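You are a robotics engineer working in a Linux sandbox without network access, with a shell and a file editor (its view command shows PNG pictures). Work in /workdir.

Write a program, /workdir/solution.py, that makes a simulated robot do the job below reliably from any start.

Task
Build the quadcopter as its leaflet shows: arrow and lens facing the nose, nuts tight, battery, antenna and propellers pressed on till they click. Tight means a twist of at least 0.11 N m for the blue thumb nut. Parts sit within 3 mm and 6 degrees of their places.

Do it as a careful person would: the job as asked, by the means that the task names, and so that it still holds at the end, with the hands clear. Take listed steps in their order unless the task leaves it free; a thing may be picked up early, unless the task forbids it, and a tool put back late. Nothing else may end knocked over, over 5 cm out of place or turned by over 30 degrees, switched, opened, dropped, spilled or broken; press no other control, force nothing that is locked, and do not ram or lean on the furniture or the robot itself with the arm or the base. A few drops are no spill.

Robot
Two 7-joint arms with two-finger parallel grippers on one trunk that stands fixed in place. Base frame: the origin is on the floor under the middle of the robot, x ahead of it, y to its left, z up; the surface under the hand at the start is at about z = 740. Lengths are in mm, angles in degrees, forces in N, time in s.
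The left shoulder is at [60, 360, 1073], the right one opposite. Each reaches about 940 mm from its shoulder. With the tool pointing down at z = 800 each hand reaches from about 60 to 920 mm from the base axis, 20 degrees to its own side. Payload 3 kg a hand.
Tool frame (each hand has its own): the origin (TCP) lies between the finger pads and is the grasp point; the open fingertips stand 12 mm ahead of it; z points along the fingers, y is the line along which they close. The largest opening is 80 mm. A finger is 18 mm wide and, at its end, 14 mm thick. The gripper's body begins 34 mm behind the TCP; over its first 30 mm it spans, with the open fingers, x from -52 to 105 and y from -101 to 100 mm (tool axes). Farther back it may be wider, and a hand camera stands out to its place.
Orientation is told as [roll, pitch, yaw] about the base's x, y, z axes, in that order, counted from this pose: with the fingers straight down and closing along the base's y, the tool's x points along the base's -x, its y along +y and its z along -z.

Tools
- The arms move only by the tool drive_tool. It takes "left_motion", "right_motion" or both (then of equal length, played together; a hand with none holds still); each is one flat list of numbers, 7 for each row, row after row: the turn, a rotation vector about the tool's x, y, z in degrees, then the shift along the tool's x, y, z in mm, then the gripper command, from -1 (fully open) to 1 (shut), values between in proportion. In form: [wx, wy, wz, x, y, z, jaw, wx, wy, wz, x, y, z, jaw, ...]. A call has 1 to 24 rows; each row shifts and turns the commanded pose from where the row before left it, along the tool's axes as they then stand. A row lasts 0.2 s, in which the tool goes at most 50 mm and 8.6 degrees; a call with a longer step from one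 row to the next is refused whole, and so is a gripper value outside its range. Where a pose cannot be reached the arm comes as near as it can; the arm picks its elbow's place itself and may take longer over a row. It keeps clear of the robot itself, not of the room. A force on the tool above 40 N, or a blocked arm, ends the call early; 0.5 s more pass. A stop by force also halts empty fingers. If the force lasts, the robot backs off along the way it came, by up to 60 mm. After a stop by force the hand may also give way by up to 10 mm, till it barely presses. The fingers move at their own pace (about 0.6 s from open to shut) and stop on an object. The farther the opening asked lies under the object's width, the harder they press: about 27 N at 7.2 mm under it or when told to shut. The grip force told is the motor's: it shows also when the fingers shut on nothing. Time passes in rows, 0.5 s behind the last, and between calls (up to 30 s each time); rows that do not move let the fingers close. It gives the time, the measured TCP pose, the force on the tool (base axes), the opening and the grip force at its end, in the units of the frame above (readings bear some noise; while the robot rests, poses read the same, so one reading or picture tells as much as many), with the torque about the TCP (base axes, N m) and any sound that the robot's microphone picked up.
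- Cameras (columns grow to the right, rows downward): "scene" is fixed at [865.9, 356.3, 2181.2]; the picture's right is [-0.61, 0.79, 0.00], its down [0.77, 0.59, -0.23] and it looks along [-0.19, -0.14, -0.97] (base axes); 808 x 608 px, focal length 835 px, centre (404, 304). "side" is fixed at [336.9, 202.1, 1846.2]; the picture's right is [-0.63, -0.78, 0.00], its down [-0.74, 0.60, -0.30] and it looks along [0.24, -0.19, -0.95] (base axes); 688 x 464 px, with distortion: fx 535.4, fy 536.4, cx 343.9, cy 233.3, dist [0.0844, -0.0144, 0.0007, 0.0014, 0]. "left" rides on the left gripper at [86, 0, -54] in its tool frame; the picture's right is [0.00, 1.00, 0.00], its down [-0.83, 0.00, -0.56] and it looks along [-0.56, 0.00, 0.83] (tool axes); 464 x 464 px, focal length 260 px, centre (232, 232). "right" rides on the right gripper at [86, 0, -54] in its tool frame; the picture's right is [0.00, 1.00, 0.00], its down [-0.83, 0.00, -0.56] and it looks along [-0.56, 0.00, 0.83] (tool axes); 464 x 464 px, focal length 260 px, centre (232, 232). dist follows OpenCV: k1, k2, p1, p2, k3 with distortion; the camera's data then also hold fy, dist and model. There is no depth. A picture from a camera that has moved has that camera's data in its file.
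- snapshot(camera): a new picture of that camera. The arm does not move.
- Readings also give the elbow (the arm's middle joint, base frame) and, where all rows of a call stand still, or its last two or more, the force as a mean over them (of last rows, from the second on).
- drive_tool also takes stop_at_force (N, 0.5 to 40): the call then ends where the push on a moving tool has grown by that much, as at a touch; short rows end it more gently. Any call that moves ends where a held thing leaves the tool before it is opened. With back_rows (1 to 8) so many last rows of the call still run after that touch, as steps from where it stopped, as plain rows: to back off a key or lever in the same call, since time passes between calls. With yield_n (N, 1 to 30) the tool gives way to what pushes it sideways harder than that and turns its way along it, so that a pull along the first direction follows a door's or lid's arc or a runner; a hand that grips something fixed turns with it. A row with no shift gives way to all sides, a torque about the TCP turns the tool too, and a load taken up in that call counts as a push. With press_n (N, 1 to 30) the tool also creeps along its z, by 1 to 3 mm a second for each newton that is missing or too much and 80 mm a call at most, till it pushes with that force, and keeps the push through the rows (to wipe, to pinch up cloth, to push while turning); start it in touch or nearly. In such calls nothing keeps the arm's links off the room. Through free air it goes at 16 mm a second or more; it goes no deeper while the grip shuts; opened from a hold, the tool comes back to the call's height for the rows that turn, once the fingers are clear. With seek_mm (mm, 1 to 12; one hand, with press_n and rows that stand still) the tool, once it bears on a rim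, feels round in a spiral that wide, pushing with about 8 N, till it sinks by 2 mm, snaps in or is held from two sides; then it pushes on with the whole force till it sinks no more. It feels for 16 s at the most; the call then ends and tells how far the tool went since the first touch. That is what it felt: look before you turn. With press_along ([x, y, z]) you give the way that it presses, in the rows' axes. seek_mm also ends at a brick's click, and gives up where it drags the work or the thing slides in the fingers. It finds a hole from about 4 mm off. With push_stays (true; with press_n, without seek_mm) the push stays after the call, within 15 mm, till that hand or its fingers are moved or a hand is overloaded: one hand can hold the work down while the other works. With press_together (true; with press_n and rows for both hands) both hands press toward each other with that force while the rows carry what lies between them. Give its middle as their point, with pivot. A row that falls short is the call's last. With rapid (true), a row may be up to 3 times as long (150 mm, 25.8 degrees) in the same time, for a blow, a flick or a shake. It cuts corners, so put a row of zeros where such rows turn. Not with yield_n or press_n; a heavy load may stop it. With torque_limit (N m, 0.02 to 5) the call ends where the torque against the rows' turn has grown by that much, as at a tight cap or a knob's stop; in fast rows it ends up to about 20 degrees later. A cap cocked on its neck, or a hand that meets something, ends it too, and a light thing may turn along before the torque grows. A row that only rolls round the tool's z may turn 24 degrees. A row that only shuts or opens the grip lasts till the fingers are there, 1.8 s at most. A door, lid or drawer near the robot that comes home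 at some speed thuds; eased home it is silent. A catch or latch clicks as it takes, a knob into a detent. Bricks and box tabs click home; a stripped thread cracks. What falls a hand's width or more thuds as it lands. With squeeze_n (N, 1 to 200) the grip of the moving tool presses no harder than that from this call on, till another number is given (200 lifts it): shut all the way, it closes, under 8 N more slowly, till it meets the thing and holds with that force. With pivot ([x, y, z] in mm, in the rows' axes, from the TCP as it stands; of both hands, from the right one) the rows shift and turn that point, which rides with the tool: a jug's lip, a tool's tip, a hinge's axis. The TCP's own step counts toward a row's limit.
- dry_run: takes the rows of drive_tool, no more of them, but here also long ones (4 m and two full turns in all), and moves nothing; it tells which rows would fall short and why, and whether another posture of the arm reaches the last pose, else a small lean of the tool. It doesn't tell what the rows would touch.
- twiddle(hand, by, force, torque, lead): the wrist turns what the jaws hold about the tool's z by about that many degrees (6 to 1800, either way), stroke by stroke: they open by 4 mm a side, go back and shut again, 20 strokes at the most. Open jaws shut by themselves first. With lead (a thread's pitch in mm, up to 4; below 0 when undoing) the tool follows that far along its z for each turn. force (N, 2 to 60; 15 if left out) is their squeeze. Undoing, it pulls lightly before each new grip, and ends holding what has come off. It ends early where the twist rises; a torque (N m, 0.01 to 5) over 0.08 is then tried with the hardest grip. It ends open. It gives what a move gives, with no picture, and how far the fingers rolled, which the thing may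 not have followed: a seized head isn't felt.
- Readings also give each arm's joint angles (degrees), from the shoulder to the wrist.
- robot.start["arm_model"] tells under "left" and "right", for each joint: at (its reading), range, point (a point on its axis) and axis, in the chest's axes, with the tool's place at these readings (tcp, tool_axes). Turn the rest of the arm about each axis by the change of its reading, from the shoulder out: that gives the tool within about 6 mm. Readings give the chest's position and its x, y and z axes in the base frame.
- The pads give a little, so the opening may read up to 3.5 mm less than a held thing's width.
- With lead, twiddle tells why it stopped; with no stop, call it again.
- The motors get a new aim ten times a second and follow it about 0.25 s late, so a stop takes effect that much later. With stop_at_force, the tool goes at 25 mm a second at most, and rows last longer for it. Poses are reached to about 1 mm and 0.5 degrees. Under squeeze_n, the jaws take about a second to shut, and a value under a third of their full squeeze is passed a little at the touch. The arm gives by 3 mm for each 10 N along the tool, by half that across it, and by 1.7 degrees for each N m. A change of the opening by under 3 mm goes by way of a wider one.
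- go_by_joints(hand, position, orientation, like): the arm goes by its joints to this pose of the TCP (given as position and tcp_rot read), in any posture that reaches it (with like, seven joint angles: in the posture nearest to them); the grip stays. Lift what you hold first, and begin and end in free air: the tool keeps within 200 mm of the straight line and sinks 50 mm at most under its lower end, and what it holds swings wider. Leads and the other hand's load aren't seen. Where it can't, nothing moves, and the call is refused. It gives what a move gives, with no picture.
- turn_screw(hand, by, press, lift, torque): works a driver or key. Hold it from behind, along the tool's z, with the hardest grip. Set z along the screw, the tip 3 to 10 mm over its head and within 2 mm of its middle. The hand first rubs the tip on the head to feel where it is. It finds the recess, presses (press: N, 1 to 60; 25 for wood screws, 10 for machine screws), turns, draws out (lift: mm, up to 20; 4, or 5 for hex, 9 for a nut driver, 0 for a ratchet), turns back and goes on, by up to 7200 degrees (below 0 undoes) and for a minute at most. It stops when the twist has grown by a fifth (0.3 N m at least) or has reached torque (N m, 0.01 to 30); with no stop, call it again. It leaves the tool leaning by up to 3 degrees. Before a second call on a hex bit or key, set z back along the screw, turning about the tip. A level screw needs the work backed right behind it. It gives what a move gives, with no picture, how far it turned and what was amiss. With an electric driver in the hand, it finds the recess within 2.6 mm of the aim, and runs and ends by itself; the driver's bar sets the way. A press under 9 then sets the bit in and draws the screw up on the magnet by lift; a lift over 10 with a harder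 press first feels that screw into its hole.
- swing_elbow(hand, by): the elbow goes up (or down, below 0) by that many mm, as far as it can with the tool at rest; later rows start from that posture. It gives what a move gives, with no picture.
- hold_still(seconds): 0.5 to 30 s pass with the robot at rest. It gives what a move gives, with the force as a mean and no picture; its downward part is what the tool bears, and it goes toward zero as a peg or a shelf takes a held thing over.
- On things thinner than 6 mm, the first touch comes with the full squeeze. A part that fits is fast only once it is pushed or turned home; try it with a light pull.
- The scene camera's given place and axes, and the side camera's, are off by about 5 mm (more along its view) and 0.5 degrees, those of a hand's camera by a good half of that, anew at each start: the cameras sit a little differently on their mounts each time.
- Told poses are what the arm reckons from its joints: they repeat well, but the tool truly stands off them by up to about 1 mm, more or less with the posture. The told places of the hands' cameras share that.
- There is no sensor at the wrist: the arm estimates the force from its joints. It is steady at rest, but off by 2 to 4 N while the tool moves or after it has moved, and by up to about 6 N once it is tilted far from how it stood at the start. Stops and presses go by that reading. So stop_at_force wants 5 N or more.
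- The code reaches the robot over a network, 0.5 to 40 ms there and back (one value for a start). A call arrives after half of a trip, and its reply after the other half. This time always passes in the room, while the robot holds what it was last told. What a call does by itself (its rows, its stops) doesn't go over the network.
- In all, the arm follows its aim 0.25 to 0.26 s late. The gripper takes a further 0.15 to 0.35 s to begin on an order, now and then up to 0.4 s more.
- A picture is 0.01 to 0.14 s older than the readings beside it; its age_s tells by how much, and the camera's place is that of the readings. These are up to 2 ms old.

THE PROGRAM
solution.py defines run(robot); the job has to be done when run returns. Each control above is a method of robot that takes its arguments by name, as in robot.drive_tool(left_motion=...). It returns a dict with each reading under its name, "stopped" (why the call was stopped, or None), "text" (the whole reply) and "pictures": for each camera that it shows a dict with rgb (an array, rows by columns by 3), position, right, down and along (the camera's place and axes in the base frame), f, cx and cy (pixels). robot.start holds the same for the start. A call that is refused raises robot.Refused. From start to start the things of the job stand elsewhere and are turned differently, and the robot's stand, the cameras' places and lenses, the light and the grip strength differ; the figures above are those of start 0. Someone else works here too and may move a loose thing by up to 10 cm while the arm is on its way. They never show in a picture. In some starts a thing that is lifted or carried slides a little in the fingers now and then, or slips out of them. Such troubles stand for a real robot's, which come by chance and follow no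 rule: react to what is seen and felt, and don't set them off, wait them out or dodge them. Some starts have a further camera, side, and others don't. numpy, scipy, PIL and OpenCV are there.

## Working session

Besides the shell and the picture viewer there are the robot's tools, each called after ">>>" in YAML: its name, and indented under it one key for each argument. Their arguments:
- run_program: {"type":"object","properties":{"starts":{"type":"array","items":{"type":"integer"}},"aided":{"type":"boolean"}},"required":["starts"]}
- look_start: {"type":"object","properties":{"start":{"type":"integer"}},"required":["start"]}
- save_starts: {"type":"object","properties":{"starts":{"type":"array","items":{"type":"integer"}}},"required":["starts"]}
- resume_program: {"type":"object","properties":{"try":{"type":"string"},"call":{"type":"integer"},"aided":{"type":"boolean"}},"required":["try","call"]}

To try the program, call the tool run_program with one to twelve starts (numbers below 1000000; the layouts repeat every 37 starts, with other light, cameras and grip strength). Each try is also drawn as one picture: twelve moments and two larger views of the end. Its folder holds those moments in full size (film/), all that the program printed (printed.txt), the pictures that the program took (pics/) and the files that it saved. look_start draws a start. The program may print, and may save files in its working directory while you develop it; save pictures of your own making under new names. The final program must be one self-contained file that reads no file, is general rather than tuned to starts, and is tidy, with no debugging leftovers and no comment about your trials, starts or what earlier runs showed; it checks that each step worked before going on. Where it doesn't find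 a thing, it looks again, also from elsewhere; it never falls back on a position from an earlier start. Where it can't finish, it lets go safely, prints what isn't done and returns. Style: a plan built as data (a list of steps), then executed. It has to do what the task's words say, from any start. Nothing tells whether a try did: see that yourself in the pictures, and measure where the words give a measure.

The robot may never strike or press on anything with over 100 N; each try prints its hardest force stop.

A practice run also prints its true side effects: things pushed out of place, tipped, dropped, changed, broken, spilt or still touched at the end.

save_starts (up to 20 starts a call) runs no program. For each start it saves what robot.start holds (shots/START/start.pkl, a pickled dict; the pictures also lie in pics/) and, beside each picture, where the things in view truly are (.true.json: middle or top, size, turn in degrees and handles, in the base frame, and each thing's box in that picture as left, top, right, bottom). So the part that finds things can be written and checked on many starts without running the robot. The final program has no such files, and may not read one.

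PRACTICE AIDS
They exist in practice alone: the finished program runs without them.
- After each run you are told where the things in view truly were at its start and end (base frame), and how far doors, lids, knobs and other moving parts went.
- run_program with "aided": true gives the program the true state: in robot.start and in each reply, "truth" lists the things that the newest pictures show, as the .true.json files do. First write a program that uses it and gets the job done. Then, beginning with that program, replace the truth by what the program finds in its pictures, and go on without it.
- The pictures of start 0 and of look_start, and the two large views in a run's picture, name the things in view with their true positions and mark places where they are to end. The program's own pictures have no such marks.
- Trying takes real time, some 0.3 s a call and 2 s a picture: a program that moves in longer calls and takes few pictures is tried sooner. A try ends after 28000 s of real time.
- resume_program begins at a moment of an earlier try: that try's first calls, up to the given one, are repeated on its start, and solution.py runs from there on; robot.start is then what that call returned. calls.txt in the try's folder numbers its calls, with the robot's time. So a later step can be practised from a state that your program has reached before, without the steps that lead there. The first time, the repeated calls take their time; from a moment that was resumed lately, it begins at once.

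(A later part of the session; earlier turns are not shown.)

```bash
cd /workdir && wc -l src/*.py exp/*.py && cat build.py && cat exp/cfg.json && cat exp/e3.py exp/e8.py
```

```text
   153 src/a_geometry.py
   102 src/b_parts.py
   239 src/c_vision.py
   194 src/d_search.py
   164 src/e_hand.py
   136 src/f_kit.py
   135 src/g_bench.py
   604 src/h_moves.py
   281 src/i_job.py
    68 exp/dev.py
    15 exp/dev0.py
    76 exp/e1.py
    36 exp/e10.py
    17 exp/e2.py
    20 exp/e3.py
    12 exp/e4.py
    14 exp/e5.py
    19 exp/e6.py
    16 exp/e7.py
    26 exp/e8.py
    35 exp/e9.py
  2362 total
"""build.py [extra files...]: concatenates src/*.py (+ extras) into solution.py"""
import glob,sys
files=sorted(glob.glob('/workdir/src/*.py'))+sys.argv[1:]
open('/workdir/solution.py','w').write(''.join(open(f).read() for f in files))
print('built',len(files),'files')
{}


T0=time.time()
class DevJob(Job):
    def attempt(self,action,*a):
        note('STEP',*([a[0].action,a[0].name] if a else ['withdraw']),f'(cpu {time.process_time():.0f} wall {time.time()-T0:.0f})')
        ok=Job.attempt(self,action,*a)
        if a and a[0].action=='explore': note([(p.kind.name,p.T[:2,3].round()) for p in self.bench.loose],[offset_of(h.camera.error) for h in self.hands])
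        save(self,a[0].name if a else 'end'); return ok
def run(robot):
    cfg=json.load(open('/workdir/exp/cfg.json'))
    if 'state' in cfg: job=load(robot,'/workdir/runs/'+cfg['state']); job.__class__=DevJob
    else: job=DevJob(Counted(robot,robot.start))
    try:
        plan=PLAN[cfg.get('first',0):cfg.get('last',99)+1]
        if cfg.get('nopark'):
            for s in plan: job.attempt(getattr(job,s.action),s)
        else:
            left=job.execute(plan); print('LEFT' if left else 'DONE',[s.name for s in left][:1]); note('LEFT' if left else 'DONE',[s.name for s in left][:1]); verdict(job)
    except Exception: note(traceback.format_exc()); print(traceback.format_exc()[-400:]); save(job,'error')


T0=time.time()
def run(robot):
    "explores, then shifts only the parts that have no proper grasp"
    job=Job(Counted(robot,robot.start))
    try:
        job.attempt(job.explore,PLAN[0]); save(job,'explore'); note('FOUND',len(job.bench.loose))
        frame=job.loose_part(KINDS['frame'],np.eye(4)); job.site=job.choose_site(frame)[0]
        order=[s.kind for s in PLAN]; hard=[]
        for p in list(job.bench.loose):
            if p is frame or p.kind is not p.kind.upright: continue
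            room=Room(job.bench.furniture,[q for q in job.bench.loose if q is not p and order.index(q.kind.name)>order.index(p.kind.name)])
            g=job.grasps(p,p.T,[job.site@t for t in p.kind.twins]+[job.site@flat(0,0,0,90)],room)
            if not g or g[0].cost>20: hard.append(p)
        for p in hard:
            note('STEP','shift',p.kind.name,p.T[:2,3])
            for _ in range(3):
                try:
                    job.free_hands()
                    if p not in job.bench.loose: note('SETBACK lost'); break
                    job.shift(p); note('DONE',p.kind.name); break
                except Setback as e: note('SETBACK',e)
            save(job,p.kind.name)
        note('END',time.process_time(),time.time()-T0)
    except Exception: note(traceback.format_exc()); print(traceback.format_exc()[-400:])
```

```bash
cd /workdir && cat src/i_job.py
```

```text
# ---------------------------------------------------------------- the job

PITCH, RUN_DOWN = 0.8, 2070


def snapped(hand):
    return any(word in sound for sound in hand.heard for word in ('snap', 'click'))


def sits(part, support, least=0.4):
    """Whether a part of the drone is seen at its seat."""
    return len(support) > 10 and support.mean() > least and np.linalg.norm(part.misfit[:3]) < 2.5


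class Job(Handler):
    def choose_site(self, frame):
        """A pose for the frame, in easy reach of both hands, with as few parts as can be in the drone's way."""
        places = grid(np.arange(370.0, 620, 10), np.arange(-180.0, 181, 10)).reshape(-1, 3)[:, :2]
        elbow_room = np.min([np.linalg.norm(places - hand.shoulder[:2], axis=1) for hand in self.hands], 0)
        awkward = np.linalg.norm((places - (450, 0)) * (1, 1.3), axis=1) / 120 + np.interp(elbow_room, (440, 460, 510), (20, 1.2, 0))
        outline, feet = DRONE.top[::60, :2], DRONE.top[np.abs(DRONE.top[:, :2]).max(1) < 95][::40, :2]
        fixed = self.bench.furniture.distances()
        tall = Relief(self.bench.furniture.heights > 35).distances().at(places)
        loose = [(part, Relief().add(apply(part.T, part.kind.top)).distances()) for part in self.bench.loose if part is not frame]
        options = []
        for yaw in range(0, 180, 10):
            cost = awkward + np.maximum(230 - tall, 0) / 5 + np.maximum(32 - fixed.at(places[:, None] + turned(feet, yaw)).min(1), 0)
            for part, distance in loose:
                gap = distance.at(places[:, None] + turned(outline, yaw)).min(1)
                if part.kind.name == 'antenna':
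                    gap = np.minimum(gap, distance.at(places) - 115)
                cost += (gap < 30) * (2 if part.kind.name == 'antenna' else 1) + np.maximum(55 - gap, 0) / 100
            options += [(cost.min(), flat(*places[cost.argmin()], TABLE, yaw + turn)) for turn in (0, 180)]
        best = min(cost for cost, _ in options)
        return [T for cost, T in sorted(options, key=lambda option: option[0]) if cost < best + 0.4]

    def make_room(self, part, T):
        """Moves loose parts out of the way of a part that is to go to pose T."""
        needed = Relief().add(apply(T, part.kind.top)).grown(26)
        for other in list(self.bench.loose):
            close = other.kind.name == 'antenna' and np.linalg.norm((other.T - self.site)[:2, 3]) < 140
            if other is not part and (close or needed.at(apply(other.T, other.kind.top)).any()):
                self.shift(other)

    def fetch(self, part, goals=None):
        """Takes the part properly, so that it can be put at one of the goals; gives the hand and that goal's index."""
        def arrival(hand, G, width):
            depths = [room.depth([G], width + 9, wide=wide)[0] for wide in (False, True)]
            return 10 * depths[0] + min(depths[1], 40) / 20 + self.strain(hand, G) if hand.reaches(G) else np.inf
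        for _ in range(3):
            room, ends = self.bench.room(part), goals or [part.T]
            easiest = min(arrival(hand, goal @ on_part, width) for hand in self.hands for goal in goals
                          for _, on_part, width, *_ in holds(part.kind, False)) if goals else 0
            options = [(grasp.cost + (arrival(grasp.hand, goal @ grasp.on_part, grasp.width) if goals else 0), grasp, index)
                       for grasp in self.grasps(part, part.T, ends, room)[:12] for index, goal in enumerate(ends)]
            cost, grasp, index = min(options, key=lambda option: option[0], default=(np.inf, None, None))
            note('fetch', part.kind.name, part.T[:2, 3], cost, easiest, grasp and (grasp.cost, grasp.hand.name))
            if cost < easiest + 21:
                self.take(part, grasp)
                return grasp.hand, index
            self.shift(part, goals)
        raise Setback(f'no good grasp for the {part.kind.name}')

    def lay_out(self, step):
        """Moves the frame to where both hands can work all round it."""
        frame = self.loose_part(KINDS[step.kind], np.eye(4))
        sites = self.choose_site(frame)
        ways = [(grasp.cost + np.abs(yaw_of(inv(frame.T) @ T)) / 180 + rank / 10, grasp, T)
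                for grasp in self.grasps(frame, frame.T)[:30] for rank, T in enumerate(sites)
                if grasp.hand.reaches(T @ inv(grasp.swing) @ grasp.on_part)]
        if not ways:
            raise Setback('the frame is out of reach')
        _, grasp, self.site = min(ways, key=lambda way: way[0])
        note('site', offset_of(self.site), grasp.hand.name, offset_of(grasp.on_part @ DOWN), grasp.cost)
        self.make_room(frame, self.site)
        self.take(frame, grasp)
        self.set_down(grasp.hand, self.site)
        self.site = frame.T
        self.bench.loose.remove(frame)
        self.bench.built[step.name] = frame

    # ---- watching the drone

    def sight_drone(self, views):
        """Refines the poses of the drone's parts from the views; gives the supports of their edges, or None if it has moved."""
        parts = list(self.bench.built.values())
        before = [part.T for part in parts]
        supports = fit_together(parts, views)
        note('drone', offset_of(inv(before[0]) @ parts[0].T), np.concatenate(supports).mean(), np.array([s.mean() if len(s) else -1 for s in supports]))
        if np.concatenate([[0], *supports]).mean() > 0.45:
            self.site = parts[0].T
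            return dict(zip(self.bench.built, supports))
        for part, T in zip(parts, before):
            part.T = T
        return None

    def view_drone(self, hand, base, place):
        """Looks at the drone with the tool at a place on one of its parts, and follows it where it has moved."""
        for _ in range(3):
            if np.abs(offset_of(inv(base.T @ place) @ hand.tcp)).max() > 3:
                self.travel(hand, base.T @ place, 40)
            view = self.look(hand)
            supports = self.sight_drone([view])
            if supports:
                return view, supports
            drone = self.bench.drone()
            if any(self.find_near(drone, views) for views in self.views_of(hand, drone.T[:3, 3])):
                self.bench.move_drone(drone.T)
        raise Setback('the drone is not to be found')

    # ---- putting parts on

    def line_up(self, hand, goal):
        """Brings the held part to the goal from above, making up for the arm's own small miss."""
        aim = wanted = goal @ inv(hand.in_hand)
        for attempt in range(5):
            hand.go(raised(aim, 5), aim, step=3)
            miss = apply(inv(goal) @ hand.tcp @ hand.in_hand, hand.held.kind.holes) - hand.held.kind.holes
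            note('line', offset_of(inv(goal) @ hand.tcp @ hand.in_hand))
            if np.linalg.norm(miss[:, :2], axis=1).max() < 0.3 + 0.05 * attempt:
                break
            aim = aim @ pose(*np.split(offset_of(inv(hand.tcp) @ wanted) * (1 if attempt == 0 else 0.7), 2))

    def lower(self, hand, goal):
        """Lowers the held part to a little beyond the goal, or till it bears."""
        start, total = hand.aim, (hand.tcp @ hand.in_hand - goal)[2, 3] + 2
        depths = np.r_[np.arange(1, min(7, total)), np.arange(7, total - 8, 3), np.arange(max(total - 8, 7), total), total]
        hand.drive([raised(start, -depth) for depth in (*depths, total)], stop_at_force=9)
        note('lower', offset_of(inv(goal) @ hand.tcp @ hand.in_hand), hand.force, bool(hand.reply['stopped']), hand.heard)

    def insert(self, step, short):
        """Fetches the step's part and lowers it till it is at most `short` over its seat; gives the hand."""
        kind, base = KINDS[step.kind], self.bench.built[step.base]
        part = self.loose_part(kind, base.T @ step.seat)
        if part.kind is not kind:
            self.stand_up(self.fetch(part)[0])
        self.make_room(part, base.T @ step.seat)
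        hand, index = self.fetch(part, [base.T @ step.seat @ twin for twin in kind.twins])
        seat = step.seat @ kind.twins[index]
        for aside in ((0, 0), (0, 0), (0.8, 0), (-0.8, 0), (0, 0.8), (0, -0.8)):
            first, _ = self.view_drone(hand, base, raised(seat, kind.entry + 38) @ inv(hand.in_hand))
            hand.go(raised(base.T @ seat, kind.entry + 5) @ inv(hand.in_hand), step=8)
            if not self.sight_drone([first, self.look(hand)]):
                continue
            goal, hand.heard = base.T @ seat, []
            self.line_up(hand, goal @ pose((*aside, kind.entry + 2.5)))
            for _ in range(3):
                self.lower(hand, goal)
                if not short < (hand.tcp @ hand.in_hand - goal)[2, 3] < kind.entry - 1:
                    break
            self.look(hand)
            if (part.T - goal)[2, 3] < short:
                return hand
            hand.go(raised(hand.aim, (goal - part.T)[2, 3] + kind.entry + 8), step=5)
        part.failed.append(inv(hand.in_hand))
        raise Setback(f'the {step.name} does not go on')

    def leave(self, hand, step):
        """Lets go of the part at its seat, and checks that it sits there."""
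        part, base = self.let_go(hand), self.bench.built[step.base]
        part.T, part.base, part.seat = base.T @ step.seat, base, step.seat
        self.bench.loose.remove(part)
        self.bench.built[step.name] = part
        for turn in (0, -60 * np.sign(hand.spin(hand.aim))):
            support = self.view_drone(hand, base, inv(base.T) @ hand.aim @ flat(0, 0, 0, -turn))[1][step.name]
            note('RESULT', step.name, part.misfit, support.mean(), len(support))
            if sits(part, support):
                return
        self.bench.loose.append(self.bench.built.pop(step.name))
        raise Setback(f'the {step.name} does not sit right')

    def lay(self, step):
        self.leave(self.insert(step, 2), step)

    def click(self, step):
        hand = self.insert(step, 3.5)
        for _ in range(5):
            if not snapped(hand):
                hand.go(raised(hand.aim, -1.2), step=1)
                note('press', offset_of(inv(self.bench.built[step.base].T @ step.seat) @ hand.tcp @ hand.in_hand), hand.force, hand.heard)
        if not snapped(hand):
            hand.go(raised(hand.aim, hand.held.kind.entry + 12), step=4)
            raise Setback(f'the {step.name} does not click')
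        self.leave(hand, step)

    def screw(self, step):
        """Runs a nut down to just over its seat; drawn tight alone, it would tip the canopy."""
        hand = self.insert(step, 6)
        left = RUN_DOWN
        while True:
            stroke = min(left, hand.spin(hand.aim) + 140)
            hand.roll(stroke)
            left -= stroke
            if left < 1:
                break
            hand.set_jaws(27)
            hand.roll(hand.spin(hand.aim) - 140)
            hand.go(hand.aim @ pose((0, 0, stroke * PITCH / 360)), still=0)
            hand.set_jaws(0)
        self.leave(hand, step)

    def wring(self, hand, nut):
        """Gives a nut one stroke with the hardest grip; tells how far it went before the fingers slipped on it.

        The fingers bear down on it, which keeps the drone from turning along; they slide down the nut once they slip."""
        hand.opening, yaw = 27, hand.bearing(nut.T[:3, 3]) - 45 * hand.side + 130
        self.view_drone(hand, nut, inv(nut.T) @ tool(*nut.T[:2, 3], nut.T[2, 3] + 55, yaw))
        grip = tool(*nut.T[:2, 3], nut.T[2, 3] + 20.3, yaw)
        hand.go(raised(grip, 8), step=12, still=0)
        hand.go(grip, step=3)
        hand.go(shifted(grip, (grip - hand.tcp)[:3, 3]))
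        hand.set_jaws(0)
        hand.go(raised(hand.aim, -2.5))
        gripped, height, angle = hand.width > 15, hand.tcp[2, 3], 0
        note('loaded', nut.misfit, offset_of(inv(nut.T) @ hand.tcp @ DOWN), hand.force, hand.width, hand.reply[hand.name + '_gripper_force'])
        while gripped and angle < 240:
            hand.roll(60, step=10)
            note('turned', angle, height - hand.tcp[2, 3] - (angle + 60) * PITCH / 360, hand.force, hand.heard)
            if height - hand.tcp[2, 3] > (angle + 60) * PITCH / 360 + 0.5:
                break
            angle += 60
        hand.set_jaws(27)
        hand.go(raised(hand.aim, 37), step=12)
        if not gripped:
            raise Setback('the fingers missed the nut')
        return angle

    def tighten(self, step):
        """Turns a nut on till the hardest grip slips on it at once, which takes about 0.15 N m."""
        nut = self.bench.built[step.name]
        hand = self.nearest_hand(nut.T)
        if not any(self.wring(hand, nut) == 0 and nut.misfit[2] < 0.8 for _ in range(6)):
            raise Setback(f'the {step.name} does not come tight')

    def inspect(self, step):
        """Looks at the whole drone from two sides."""
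        frame, hand = self.bench.built['frame'], self.nearest_hand(self.site)
        views = [self.view_drone(hand, frame, inv(frame.T) @ self.lookout(hand, frame.T[:3, 3], 150, turn))[0] for turn in (0, 90 * hand.side)]
        supports = self.sight_drone(views) or {}
        amiss = [name for name, part in self.bench.built.items()
                 if part.base and len(supports.get(name, ())) > 30 and not sits(part, supports[name], 0.2)]
        if amiss:
            raise Setback('not at its place: ' + ', '.join(amiss))

    # ---- running the plan

    def attempt(self, action, *arguments):
        """Runs an action with free hands, again after each setback; tells whether it worked."""
        in_doubt = False
        for tries in range(7):
            try:
                self.free_hands()
                self.set_upright()
                if in_doubt and self.site is not None:
                    self.take_stock(self.survey())
                action(*arguments)
                return True
            except (Setback, self.hands[0].robot.Refused) as setback:
                print('Setback:', setback)
                note('SETBACK', setback)
                in_doubt = isinstance(setback, Blocked) or tries % 2 == 1
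        return False

    def withdraw(self):
        for hand in self.hands:
            self.park(hand)

    def execute(self, plan):
        """Runs the steps in their order; gives those that are not done."""
        left = list(plan)
        while left and self.attempt(getattr(self, left[0].action), left[0]):
            left.pop(0)
        self.attempt(self.withdraw)
        return left


def run(robot):
    left = Job(robot).execute(PLAN)
    print('Not done: ' + ', '.join(f'{step.action} {step.name}' for step in left) if left else 'The quadcopter is built.')
```

```bash
cd /workdir && cat src/h_moves.py | head -330
```

```text
# ---------------------------------------------------------------- finding, taking and setting down parts

Grasp = collections.namedtuple('Grasp', 'hand on_part width opening swing cost')
Push = collections.namedtuple('Push', 'hand start opening way ends cost')
HOPELESS = 200


def together(hands, goals):
    """Moves both hands at once."""
    paths = [hand.poses([goal]) for hand, goal in zip(hands, goals)]
    count = max(map(len, paths)) + 2
    paths = [path + path[-1:] * (count - len(path)) for path in paths]
    for first in range(0, count, 24):
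        reply = hands[0].robot.drive_tool(**{hand.name + '_motion': hand.rows(path[first:first + 24])
                                             for hand, path in zip(hands, paths)})
        for hand, path in zip(hands, paths):
            hand.read(reply)
            hand.aim = hand.tcp if hand.halted(path[:first + 24][-1]) else path[:first + 24][-1]
        if reply['stopped']:
            return


def bites(kind, T, width):
    """Whether both pads come well down the part's sides with the tool at pose T on it."""
    x, y, z = apply(inv(T), kind.top - (0, 0, 3)).T
    between = y[(np.abs(x) < 9) & (z < np.minimum(12.5, 18 - np.abs(x)))]
    return len(between) > 0 and np.ptp(between) > width - 4.5


@functools.cache
def holds(kind, any_way):
    """The tool's poses on a part: upright ones, those that serve to stand a toppled one up, or all.

    Each comes with a cost, the width there, the width that the open fingers must clear, and the swing by which
    the part falls in line with fingers that are skew or off its middle as they shut. The cheapest comes first."""
    skews, leans = (0,), [(0, 0)] if kind is kind.upright else [(-25, 0), (42, 0)]
    if any_way:
        leans = list(itertools.product((0, 10, -10, 20, -20, 30, -30, 38, 45), (0, 7, -7)))
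        most = 0 if kind.period == ROUND else 60 if 'propeller' in kind.name else 30
        skews = range(-most, most + 1, 15)
    turns, found = range(0, 360, ROUND if kind.period == ROUND else 180), []
    for grip, turn, skew, (pitch, roll) in itertools.product(kind.grips + any_way * kind.spare, turns, skews, leans):
        x, y, z, yaw, width = grip
        T = backed(tool(x, y, z - 8, yaw + turn + skew, pitch, roll), 8)
        T = raised(T, z - 12.5 - apply(T, finger_points(width + 10))[:, 2].min())
        points = apply(inv(T), kind.top)
        span = max(width, 2 * np.abs(points[(np.abs(points[:, 0]) < 11) & (points[:, 2] < 15), 1]).max(initial=0) * bool(skew))
        swing = flat(x, y, 0, skew) @ flat(-x, -y, 0)
        cost = (abs(pitch) + 4 * abs(roll) + 2 * abs(skew)) / 8 + 3 * (grip not in kind.grips)
        if roll and not bites(kind, inv(swing) @ T, width):
            continue
        if span < 71 and (any_way or T[:3, 2] @ kind.rest[:3, 2] < 0):
            found.append((cost + 6 * bool(skew), T, width, span, swing))
        if span < 56 and any_way and roll == x == y == 0 and kind.shape.high[2] < 30:
            found += [(cost + 8, shifted(T, by), width, 70, shifted(swing, by)) for by in np.outer(BOTH, T[:3, 1]) * (70 - span) / 2]
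    return sorted(found, key=lambda hold: hold[0])


def most_upright(kind, on_part):
    """The most upright pose in which a hand that holds a part at `on_part` can lower it onto the table at the origin."""
    rests = [tool(0, 0, 0, 0, pitch) @ inv(on_part) for pitch in range(-56, 57, 2)]
    points = np.vstack([kind.shape.points[::8], apply(on_part, finger_points(40))])
    rests = [shifted(T, (*-T[:2, 3], -apply(T, points)[:, 2].min())) for T in rests]
    return min(rests, key=lambda T: tilt_of(T) + apply(T, kind.top.mean(0))[2])


@functools.cache
def pinches(kind, up):
    """Holds like those above on a part that lies askew, in whose axes `up` points up; those that set it upright cost less."""
    up, found = unit(np.array(up)), []
    axes = [axis for axis in (*np.eye(3), unit(np.cross(up, (1e-6, 0, 1)))) if abs(axis @ up) < 0.4]
    for axis, sense, lean in itertools.product(axes, BOTH, (0, 18, -18, 33, -33, 47, -47)):
        axes, ahead = np.eye(4), unit(np.cross(up, sense * axis))
        axes[:3, :3] = np.array([ahead, sense * axis, np.cross(ahead, sense * axis)]).T
        axes = axes @ pose(rot=(0, lean, 0))
        points = apply(inv(axes), kind.shape.points)
        for along, bite in itertools.product(np.arange(points[:, 0].min() + 7, points[:, 0].max() - 3, 7), (8, 13, 19, 25)):
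            band = points[np.abs(points[:, 0] - along) < 9]
            tip = band[:, 2].min(initial=1e3) + bite
            x, y, z = band[band[:, 2] < tip].T
            if len(y) == 0 or not 4 < np.ptp(y) < 66:
                continue
            sides = [np.c_[x, z][touch & (z > tip - 21)] for touch in (y < y.min() + 0.8, y > y.max() - 0.8)]
            if min(map(len, sides)) == 0:
                continue
            low, high = np.max([side.min(0) for side in sides], 0), np.min([side.max(0) for side in sides], 0)
            if (high > low).all() and abs((low + high)[0] / 2 - along) < 5 and low[1] < tip - 4:
                T = axes @ pose((along, (y.min() + y.max()) / 2, tip - 12.5))
                rest = most_upright(kind, T)
                cost = (4 + abs(lean) / 16 + abs(along - points[:, 0].mean()) / 20 + 20 / (tip - low[1])
                        + np.interp(tilt_of(rest), (0, 15, 50, 180), (0, 2, 20, 40)) + apply(rest, kind.shape.points)[:, 2].min() / 2)
                found.append((cost, T, np.ptp(y), np.ptp(y), np.eye(4)))
    return sorted(found + holds(kind, True), key=lambda hold: hold[0])


def beside(part):
    """Poses and openings at which the side of a finger stands next to the part, and the way in which it faces the part."""
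    for yaw, pitch in itertools.product(range(0, 360, 10), (0, 15, -15, 30, -30, 38, 45)):
        T = backed(tool(0, 0, 6, 0, pitch), 8)
        T = raised(T, 2 - apply(T, FINGER_POINTS)[:, 2].min())
        axes = flat(*part.T[:2, 3], TABLE, yaw)
        x, y, z = apply(inv(axes) @ part.T, part.kind.top).T
        for along, sense in itertools.product(np.linspace(x.min(), x.max(), 9)[1:-1], BOTH):
            band = np.abs(x - along + (z - 6) * np.tan(np.radians(pitch))) < 14 / np.cos(np.radians(pitch))
            for opening, face in ((0, 14), (80, -40), (80, 54)) * bool(band.any()):
                yield axes @ shifted(T, (along, sense * ((sense * y[band]).min() - 7 - face), 0)), opening, sense * axes[:3, 1]


def pushed(part, pushes, friction):
    """About where the part comes to lie after each of some pushes of one length. Points on the table are complex numbers."""
    plane, shape = np.array([1, 1j, 0]), part.kind.shape
    normals, foot = (shape.left + shape.right) @ plane, shape.points[shape.points[:, 2] < 1] @ plane
    rim = np.flatnonzero((np.abs(normals) > 0.5) & (shape.points[:, 2] < 10))
    rim, middle, spread = rim[::len(rim) // 200 + 1], foot.mean(), 2 * foot.var()
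    tips, sides, ways = (np.array([(apply(push.start, (0, 0, 8)), push.start[:3, 1], unit(push.way)) for push in pushes]) @ plane).T
    fingers = np.array([[push.opening / 2 + 7] for push in pushes])
    turns = np.full(len(pushes), part.T[:3, 0] @ plane)
    places = part.T[:3, 3] @ plane + turns * middle
    for gone in np.arange(0, np.linalg.norm(pushes[0].way), 2):
        arms = np.outer(turns, shape.points[rim] @ plane - middle)
        seen = (arms + (places - tips - gone * ways)[:, None]) / sides[:, None]
        touch = (np.abs(seen.imag) < 9) & (np.abs(np.abs(seen.real) - fingers) < 7)
        arm = (arms * touch).sum(1) / np.maximum(touch.sum(1), 1)
        normal = -np.exp(1j * np.angle(turns * (touch @ normals[rim])))
        sticking = ways - 1j * arm * (ways * arm.conj()).imag / (spread + np.abs(arm) ** 2)
        force = normal * np.exp(1j * np.clip(np.angle(sticking / normal), -friction, friction))
        spin = (force * arm.conj()).imag / spread
        size = 2.1 * touch.any(1) * np.maximum((ways / normal).real, 0) / np.maximum(((force + 1j * spin * arm) / normal).real, 0.5)
        places, turns = places + size * force, turns * np.exp(1j * size * spin)
    return [flat(place.real, place.imag, TABLE, np.angle(turn, deg=True)) for place, turn in zip(places - turns * middle, turns)]


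class Handler:
    """Both hands at the bench; one works while the other is parked."""

    def __init__(self, robot):
        self.hands = [Hand(robot, 'left'), Hand(robot, 'right')]
        self.bench = Bench()
        self.site, self.surveys = None, 0

    # ---- moving about

    def travel(self, hand, goal, lowest=100):
        """Takes the hand to the goal on the lowest way that is clear."""
        for other in self.hands:
            if other is not hand:
                self.park(other)
        self.follow(hand, goal, lowest)

    def park(self, hand):
        if np.linalg.norm((hand.parking - hand.tcp)[:3, 3]) > 20:
            self.follow(hand, hand.parking, 160)
            if abs(hand.reply[hand.name + '_joint angles'][2]) > 100:
                hand.unwind()

    def follow(self, hand, goal, lowest):
        """Takes the hand to the goal, anew from where it is if the arm falls short."""
        for _ in range(3):
            corners, depth = self.route(hand, goal, lowest)
            done = hand.go(*corners, still=2, **({'stop_at_force': 10} if depth > 2 else {}))
            hand.aim = hand.tcp
            if done or np.linalg.norm((goal - hand.tcp)[:3, 3]) < 8:
                return
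            if hand.reply['stopped']:
                raise Blocked(f'the {hand.name} hand was stopped on its way: {hand.reply["stopped"]}')
            note('SHORT', brief(hand), hand.reply[hand.name + '_joint angles'], offset_of(goal @ DOWN))
            if 'stretched' not in hand.reply['text']:
                hand.unwind()
        raise Setback(f'the {hand.name} hand falls short of its goal')

    def route(self, hand, goal, lowest):
        """The corners of the best way to the goal, and how deep it may come into things."""
        room = self.bench.room(hand.held)
        load = apply(hand.in_hand, hand.held.kind.shape.points[::6]) if hand.held else np.zeros((0, 3))
        opening = max(hand.width, hand.opening)
        best = None
        for detour, height in itertools.product((0, 120, 240), (40, 70, 100, 130, 170, 220, 280, 340)):
            ends = [backed(T, max(TABLE + max(height, lowest) - T[2, 3], 0) / -T[2, 2]) for T in (hand.aim, goal)]
            inner = [shifted(T, detour * unit(np.array([420 - T[0, 3], 100 * hand.side - T[1, 3], 0]))) if T[0, 3] > 520 else T
                     for T in ends]
            corners = [ends[0], *inner, ends[1], goal]
            poses = hand.poses(corners, 12)
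            across = [T for T in poses if min(np.linalg.norm((T - end)[:2, 3]) for end in ends) > 30
                      and T[2, 3] > min(end[2, 3] for end in ends) - 1] or poses[-1:]
            depth = room.depth(poses, opening, load)
            depth = max(depth.max() - max(depth[0], depth[-1]), 0)
            stretches = [hand.stretch(T) for T in poses]
            cost = (20 * depth + room.depth(across, opening, load, wide=True).max() + (height + detour) / 30 + room.cramping(hand, across) / 3
                    + np.interp(max(stretches), (700, 712, 800), (0, 24, 2000)) + max(300 - min(stretches), 0) / 4)
            if best is None or cost < best[0]:
                best = cost, depth, corners
        _, depth, corners = best
        return [T for T, before in zip(corners, [hand.aim] + corners) if not np.allclose(T, before)] or [goal], depth

    # ---- looking

    def look(self, hand):
        view = hand.look()
        if hand.held:
            self.check_load(hand, view)
        return view

    def survey(self):
        """Pairs of views of the whole table from both hands, from other places each time."""
        back, aside = ((0, 0), (30, 70), (15, -70))[self.surveys % 3]
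        self.surveys += 1
        for hand in self.hands:
            hand.opening = 80.0
            if hand.tcp[2, 3] < TABLE + 200:
                self.park(hand)
        together(self.hands, [raised(hand.aim, max(TABLE + 345 - hand.aim[2, 3], 0)) for hand in self.hands])
        pairs = []
        for x, pitch, ys in ((420, 20, (420, -140)), (420, 20, (140, -420)), (625, 10, (140, -420)), (625, 10, (420, -140))):
            views = []
            for half in (-25, 25):
                together(self.hands, [tool(x - back, y + aside + half, TABLE + 420, 0, pitch) @ inv(pose(hand.camera.nominal[:3, 3]))
                                      for hand, y in zip(self.hands, ys)])
                views.append([hand.look() for hand in self.hands])
            pairs += zip(*views)
        return pairs

    def calibrate(self, hand, part):
        """Finds the error of the hand camera's mount from views of a large part with the wrist turned three ways."""
        room, views = self.bench.room(), []
        inwards = unit((hand.shoulder - part.T[:3, 3]) * (1, 1, 0))
        for turn, height in ((75, 95), (0, 150), (-75, 95)):
            places = [shifted(tool(*part.T[:2, 3], TABLE + height, hand.bearing(part.T[:3, 3]) + turn * hand.side),
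                              back * (inwards + (0, 0, 0.3))) for back in range(0, 300, 20)]
            self.travel(hand, next(T for T in places if hand.reaches(T) and room.depth([T], 80, wide=True)[0] == 0))
            views.append(hand.look())
        self.find_near(part, views, least=0.18)
        return calibrate(part.kind.shape, part.T, views)

    def explore(self, step):
        """Finds the furniture and all parts, and calibrates the cameras."""
        pairs = self.survey()
        views = [view for pair in pairs for view in pair]
        for hand in self.hands:
            balance([view for view in views if view.camera is hand.camera])
        found = search(KINDS['frame'], Mosaic(views, *TABLE_TOP), least=0.18)
        if not found:
            raise Setback('the frame is not to be seen')
        frame = found[0]
        self.bench.loose = [frame]
        self.bench.furniture = furniture(pairs, Relief().add(apply(frame.T, frame.kind.top)))
        for hand in self.hands[::-1]:
            frame.T, support = self.calibrate(hand, frame)
            if support < 0.4:
                hand.camera.error = np.eye(4)
                raise Setback(f'the {hand.name} camera could not be calibrated')
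        self.bench.loose = []
        self.take_stock(pairs)

    def take_stock(self, pairs):
        """Finds the loose parts and the furniture in a survey's views, whose mosaic it gives."""
        bench = self.bench
        views = [view for pair in pairs for view in pair]
        if bench.built and self.find_near(drone := bench.drone(), best_views(views, self.site[:3, 3])):
            bench.move_drone(drone.T)
        mosaic, known, bench.loose = Mosaic(views, *TABLE_TOP), bench.loose, []
        for kind in KINDS.values():
            wanted = kind.count - sum(part.kind is kind for part in bench.built.values())
            if wanted:
                bench.loose += search(kind, mosaic, bench.parts(), wanted)
        for earlier in known:
            alike = [part for part in bench.parts() if part.kind.name == earlier.kind.name]
            same = [part for part in alike if np.linalg.norm((part.T - earlier.T)[:2, 3]) < 12]
            if same:
                same[0].failed = earlier.failed
            elif len(alike) < earlier.kind.upright.count:
                bench.loose.append(earlier)
        tops = Relief()
        for part in bench.parts():
            tops.add(apply(part.T, part.kind.top))
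        bench.furniture = furniture(pairs, tops)
        return mosaic

    def find_near(self, part, views, taken=(), **options):
        """Searches the views for a part round its last known place, apart from the taken parts; tells whether it was found."""
        found = search(part.kind.upright, Mosaic(views, part.T[:2, 3] - 125, part.T[:2, 3] + 125), taken, **options)
        if found:
            part.kind, part.T = found[0].kind, found[0].T
        return bool(found)

    def sight(self, part, views):
        """Refines a loose part's pose from close views; tells whether it lies where it was thought to."""
        slack, prior = ((4, 4, 4, 6, 6, 6), part.T) if askew(part.T) else ((6, 6, 0.45, 0.15, 0.15, 10), levelled(part.T))
        T, support = part.kind.fit(part.T, views, slack, self.bench.around(part), prior=prior)
        last = Outline(part.kind.shape, T, views[-1], self.bench.around(part)).support(T)
        note('sight', part.kind.name, offset_of(inv(part.T) @ T), support, last.mean())
        if len(last) < 10 or min(support, last.mean()) < (0.35 if askew(part.T) else 0.45):
            return False
        part.T = T
        return True

    def views_of(self, hand, point):
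        """Gives more and more views of a point's surroundings, from above and then from other sides."""
        views = []
        for height, turn in ((190, 0), (230, 60), (230, -60)):
            self.travel(hand, self.lookout(hand, point, height, turn))
            views.append(self.look(hand))
            yield views

    def seek_loose(self, hand, part, fallen=False):
        """Finds a loose part again, however it lies, or else strikes it off, so that the whole table is searched."""
        others, kind = self.bench.parts(part), part.kind.upright
        taken = [other for other in others if other.kind.name == kind.name or other not in self.bench.loose]
        for views in self.views_of(hand, part.T[:3, 3]):
            if (kind.toppled or not fallen) and self.find_near(part, views, taken, least=0.55):
                return
        score, T = tumbled(kind, Mosaic(views, part.T[:2, 3] - 125, part.T[:2, 3] + 125), others)
        if score > 0.33:
            part.kind, part.T = kind, T if askew(T) else levelled(T)
        else:
            self.bench.loose.remove(part)

    def loose_part(self, kind, near):
        """The loose part of this kind that lies nearest to a pose."""
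        def known():
            return [part for part in self.bench.loose if part.kind.upright is kind]
        if not known():
            mosaic = self.take_stock(self.survey())
            score, T = (0, None) if known() else tumbled(kind, mosaic, self.bench.parts())
            if score > 0.2:
                self.bench.loose.append(Part(kind, T))
                self.seek_loose(self.nearest_hand(T), self.bench.loose[-1], fallen=True)
                self.bench.furniture.heights *= Relief().add(apply(T, kind.shape.points)).grown(20).heights == 0
                self.set_upright()
```

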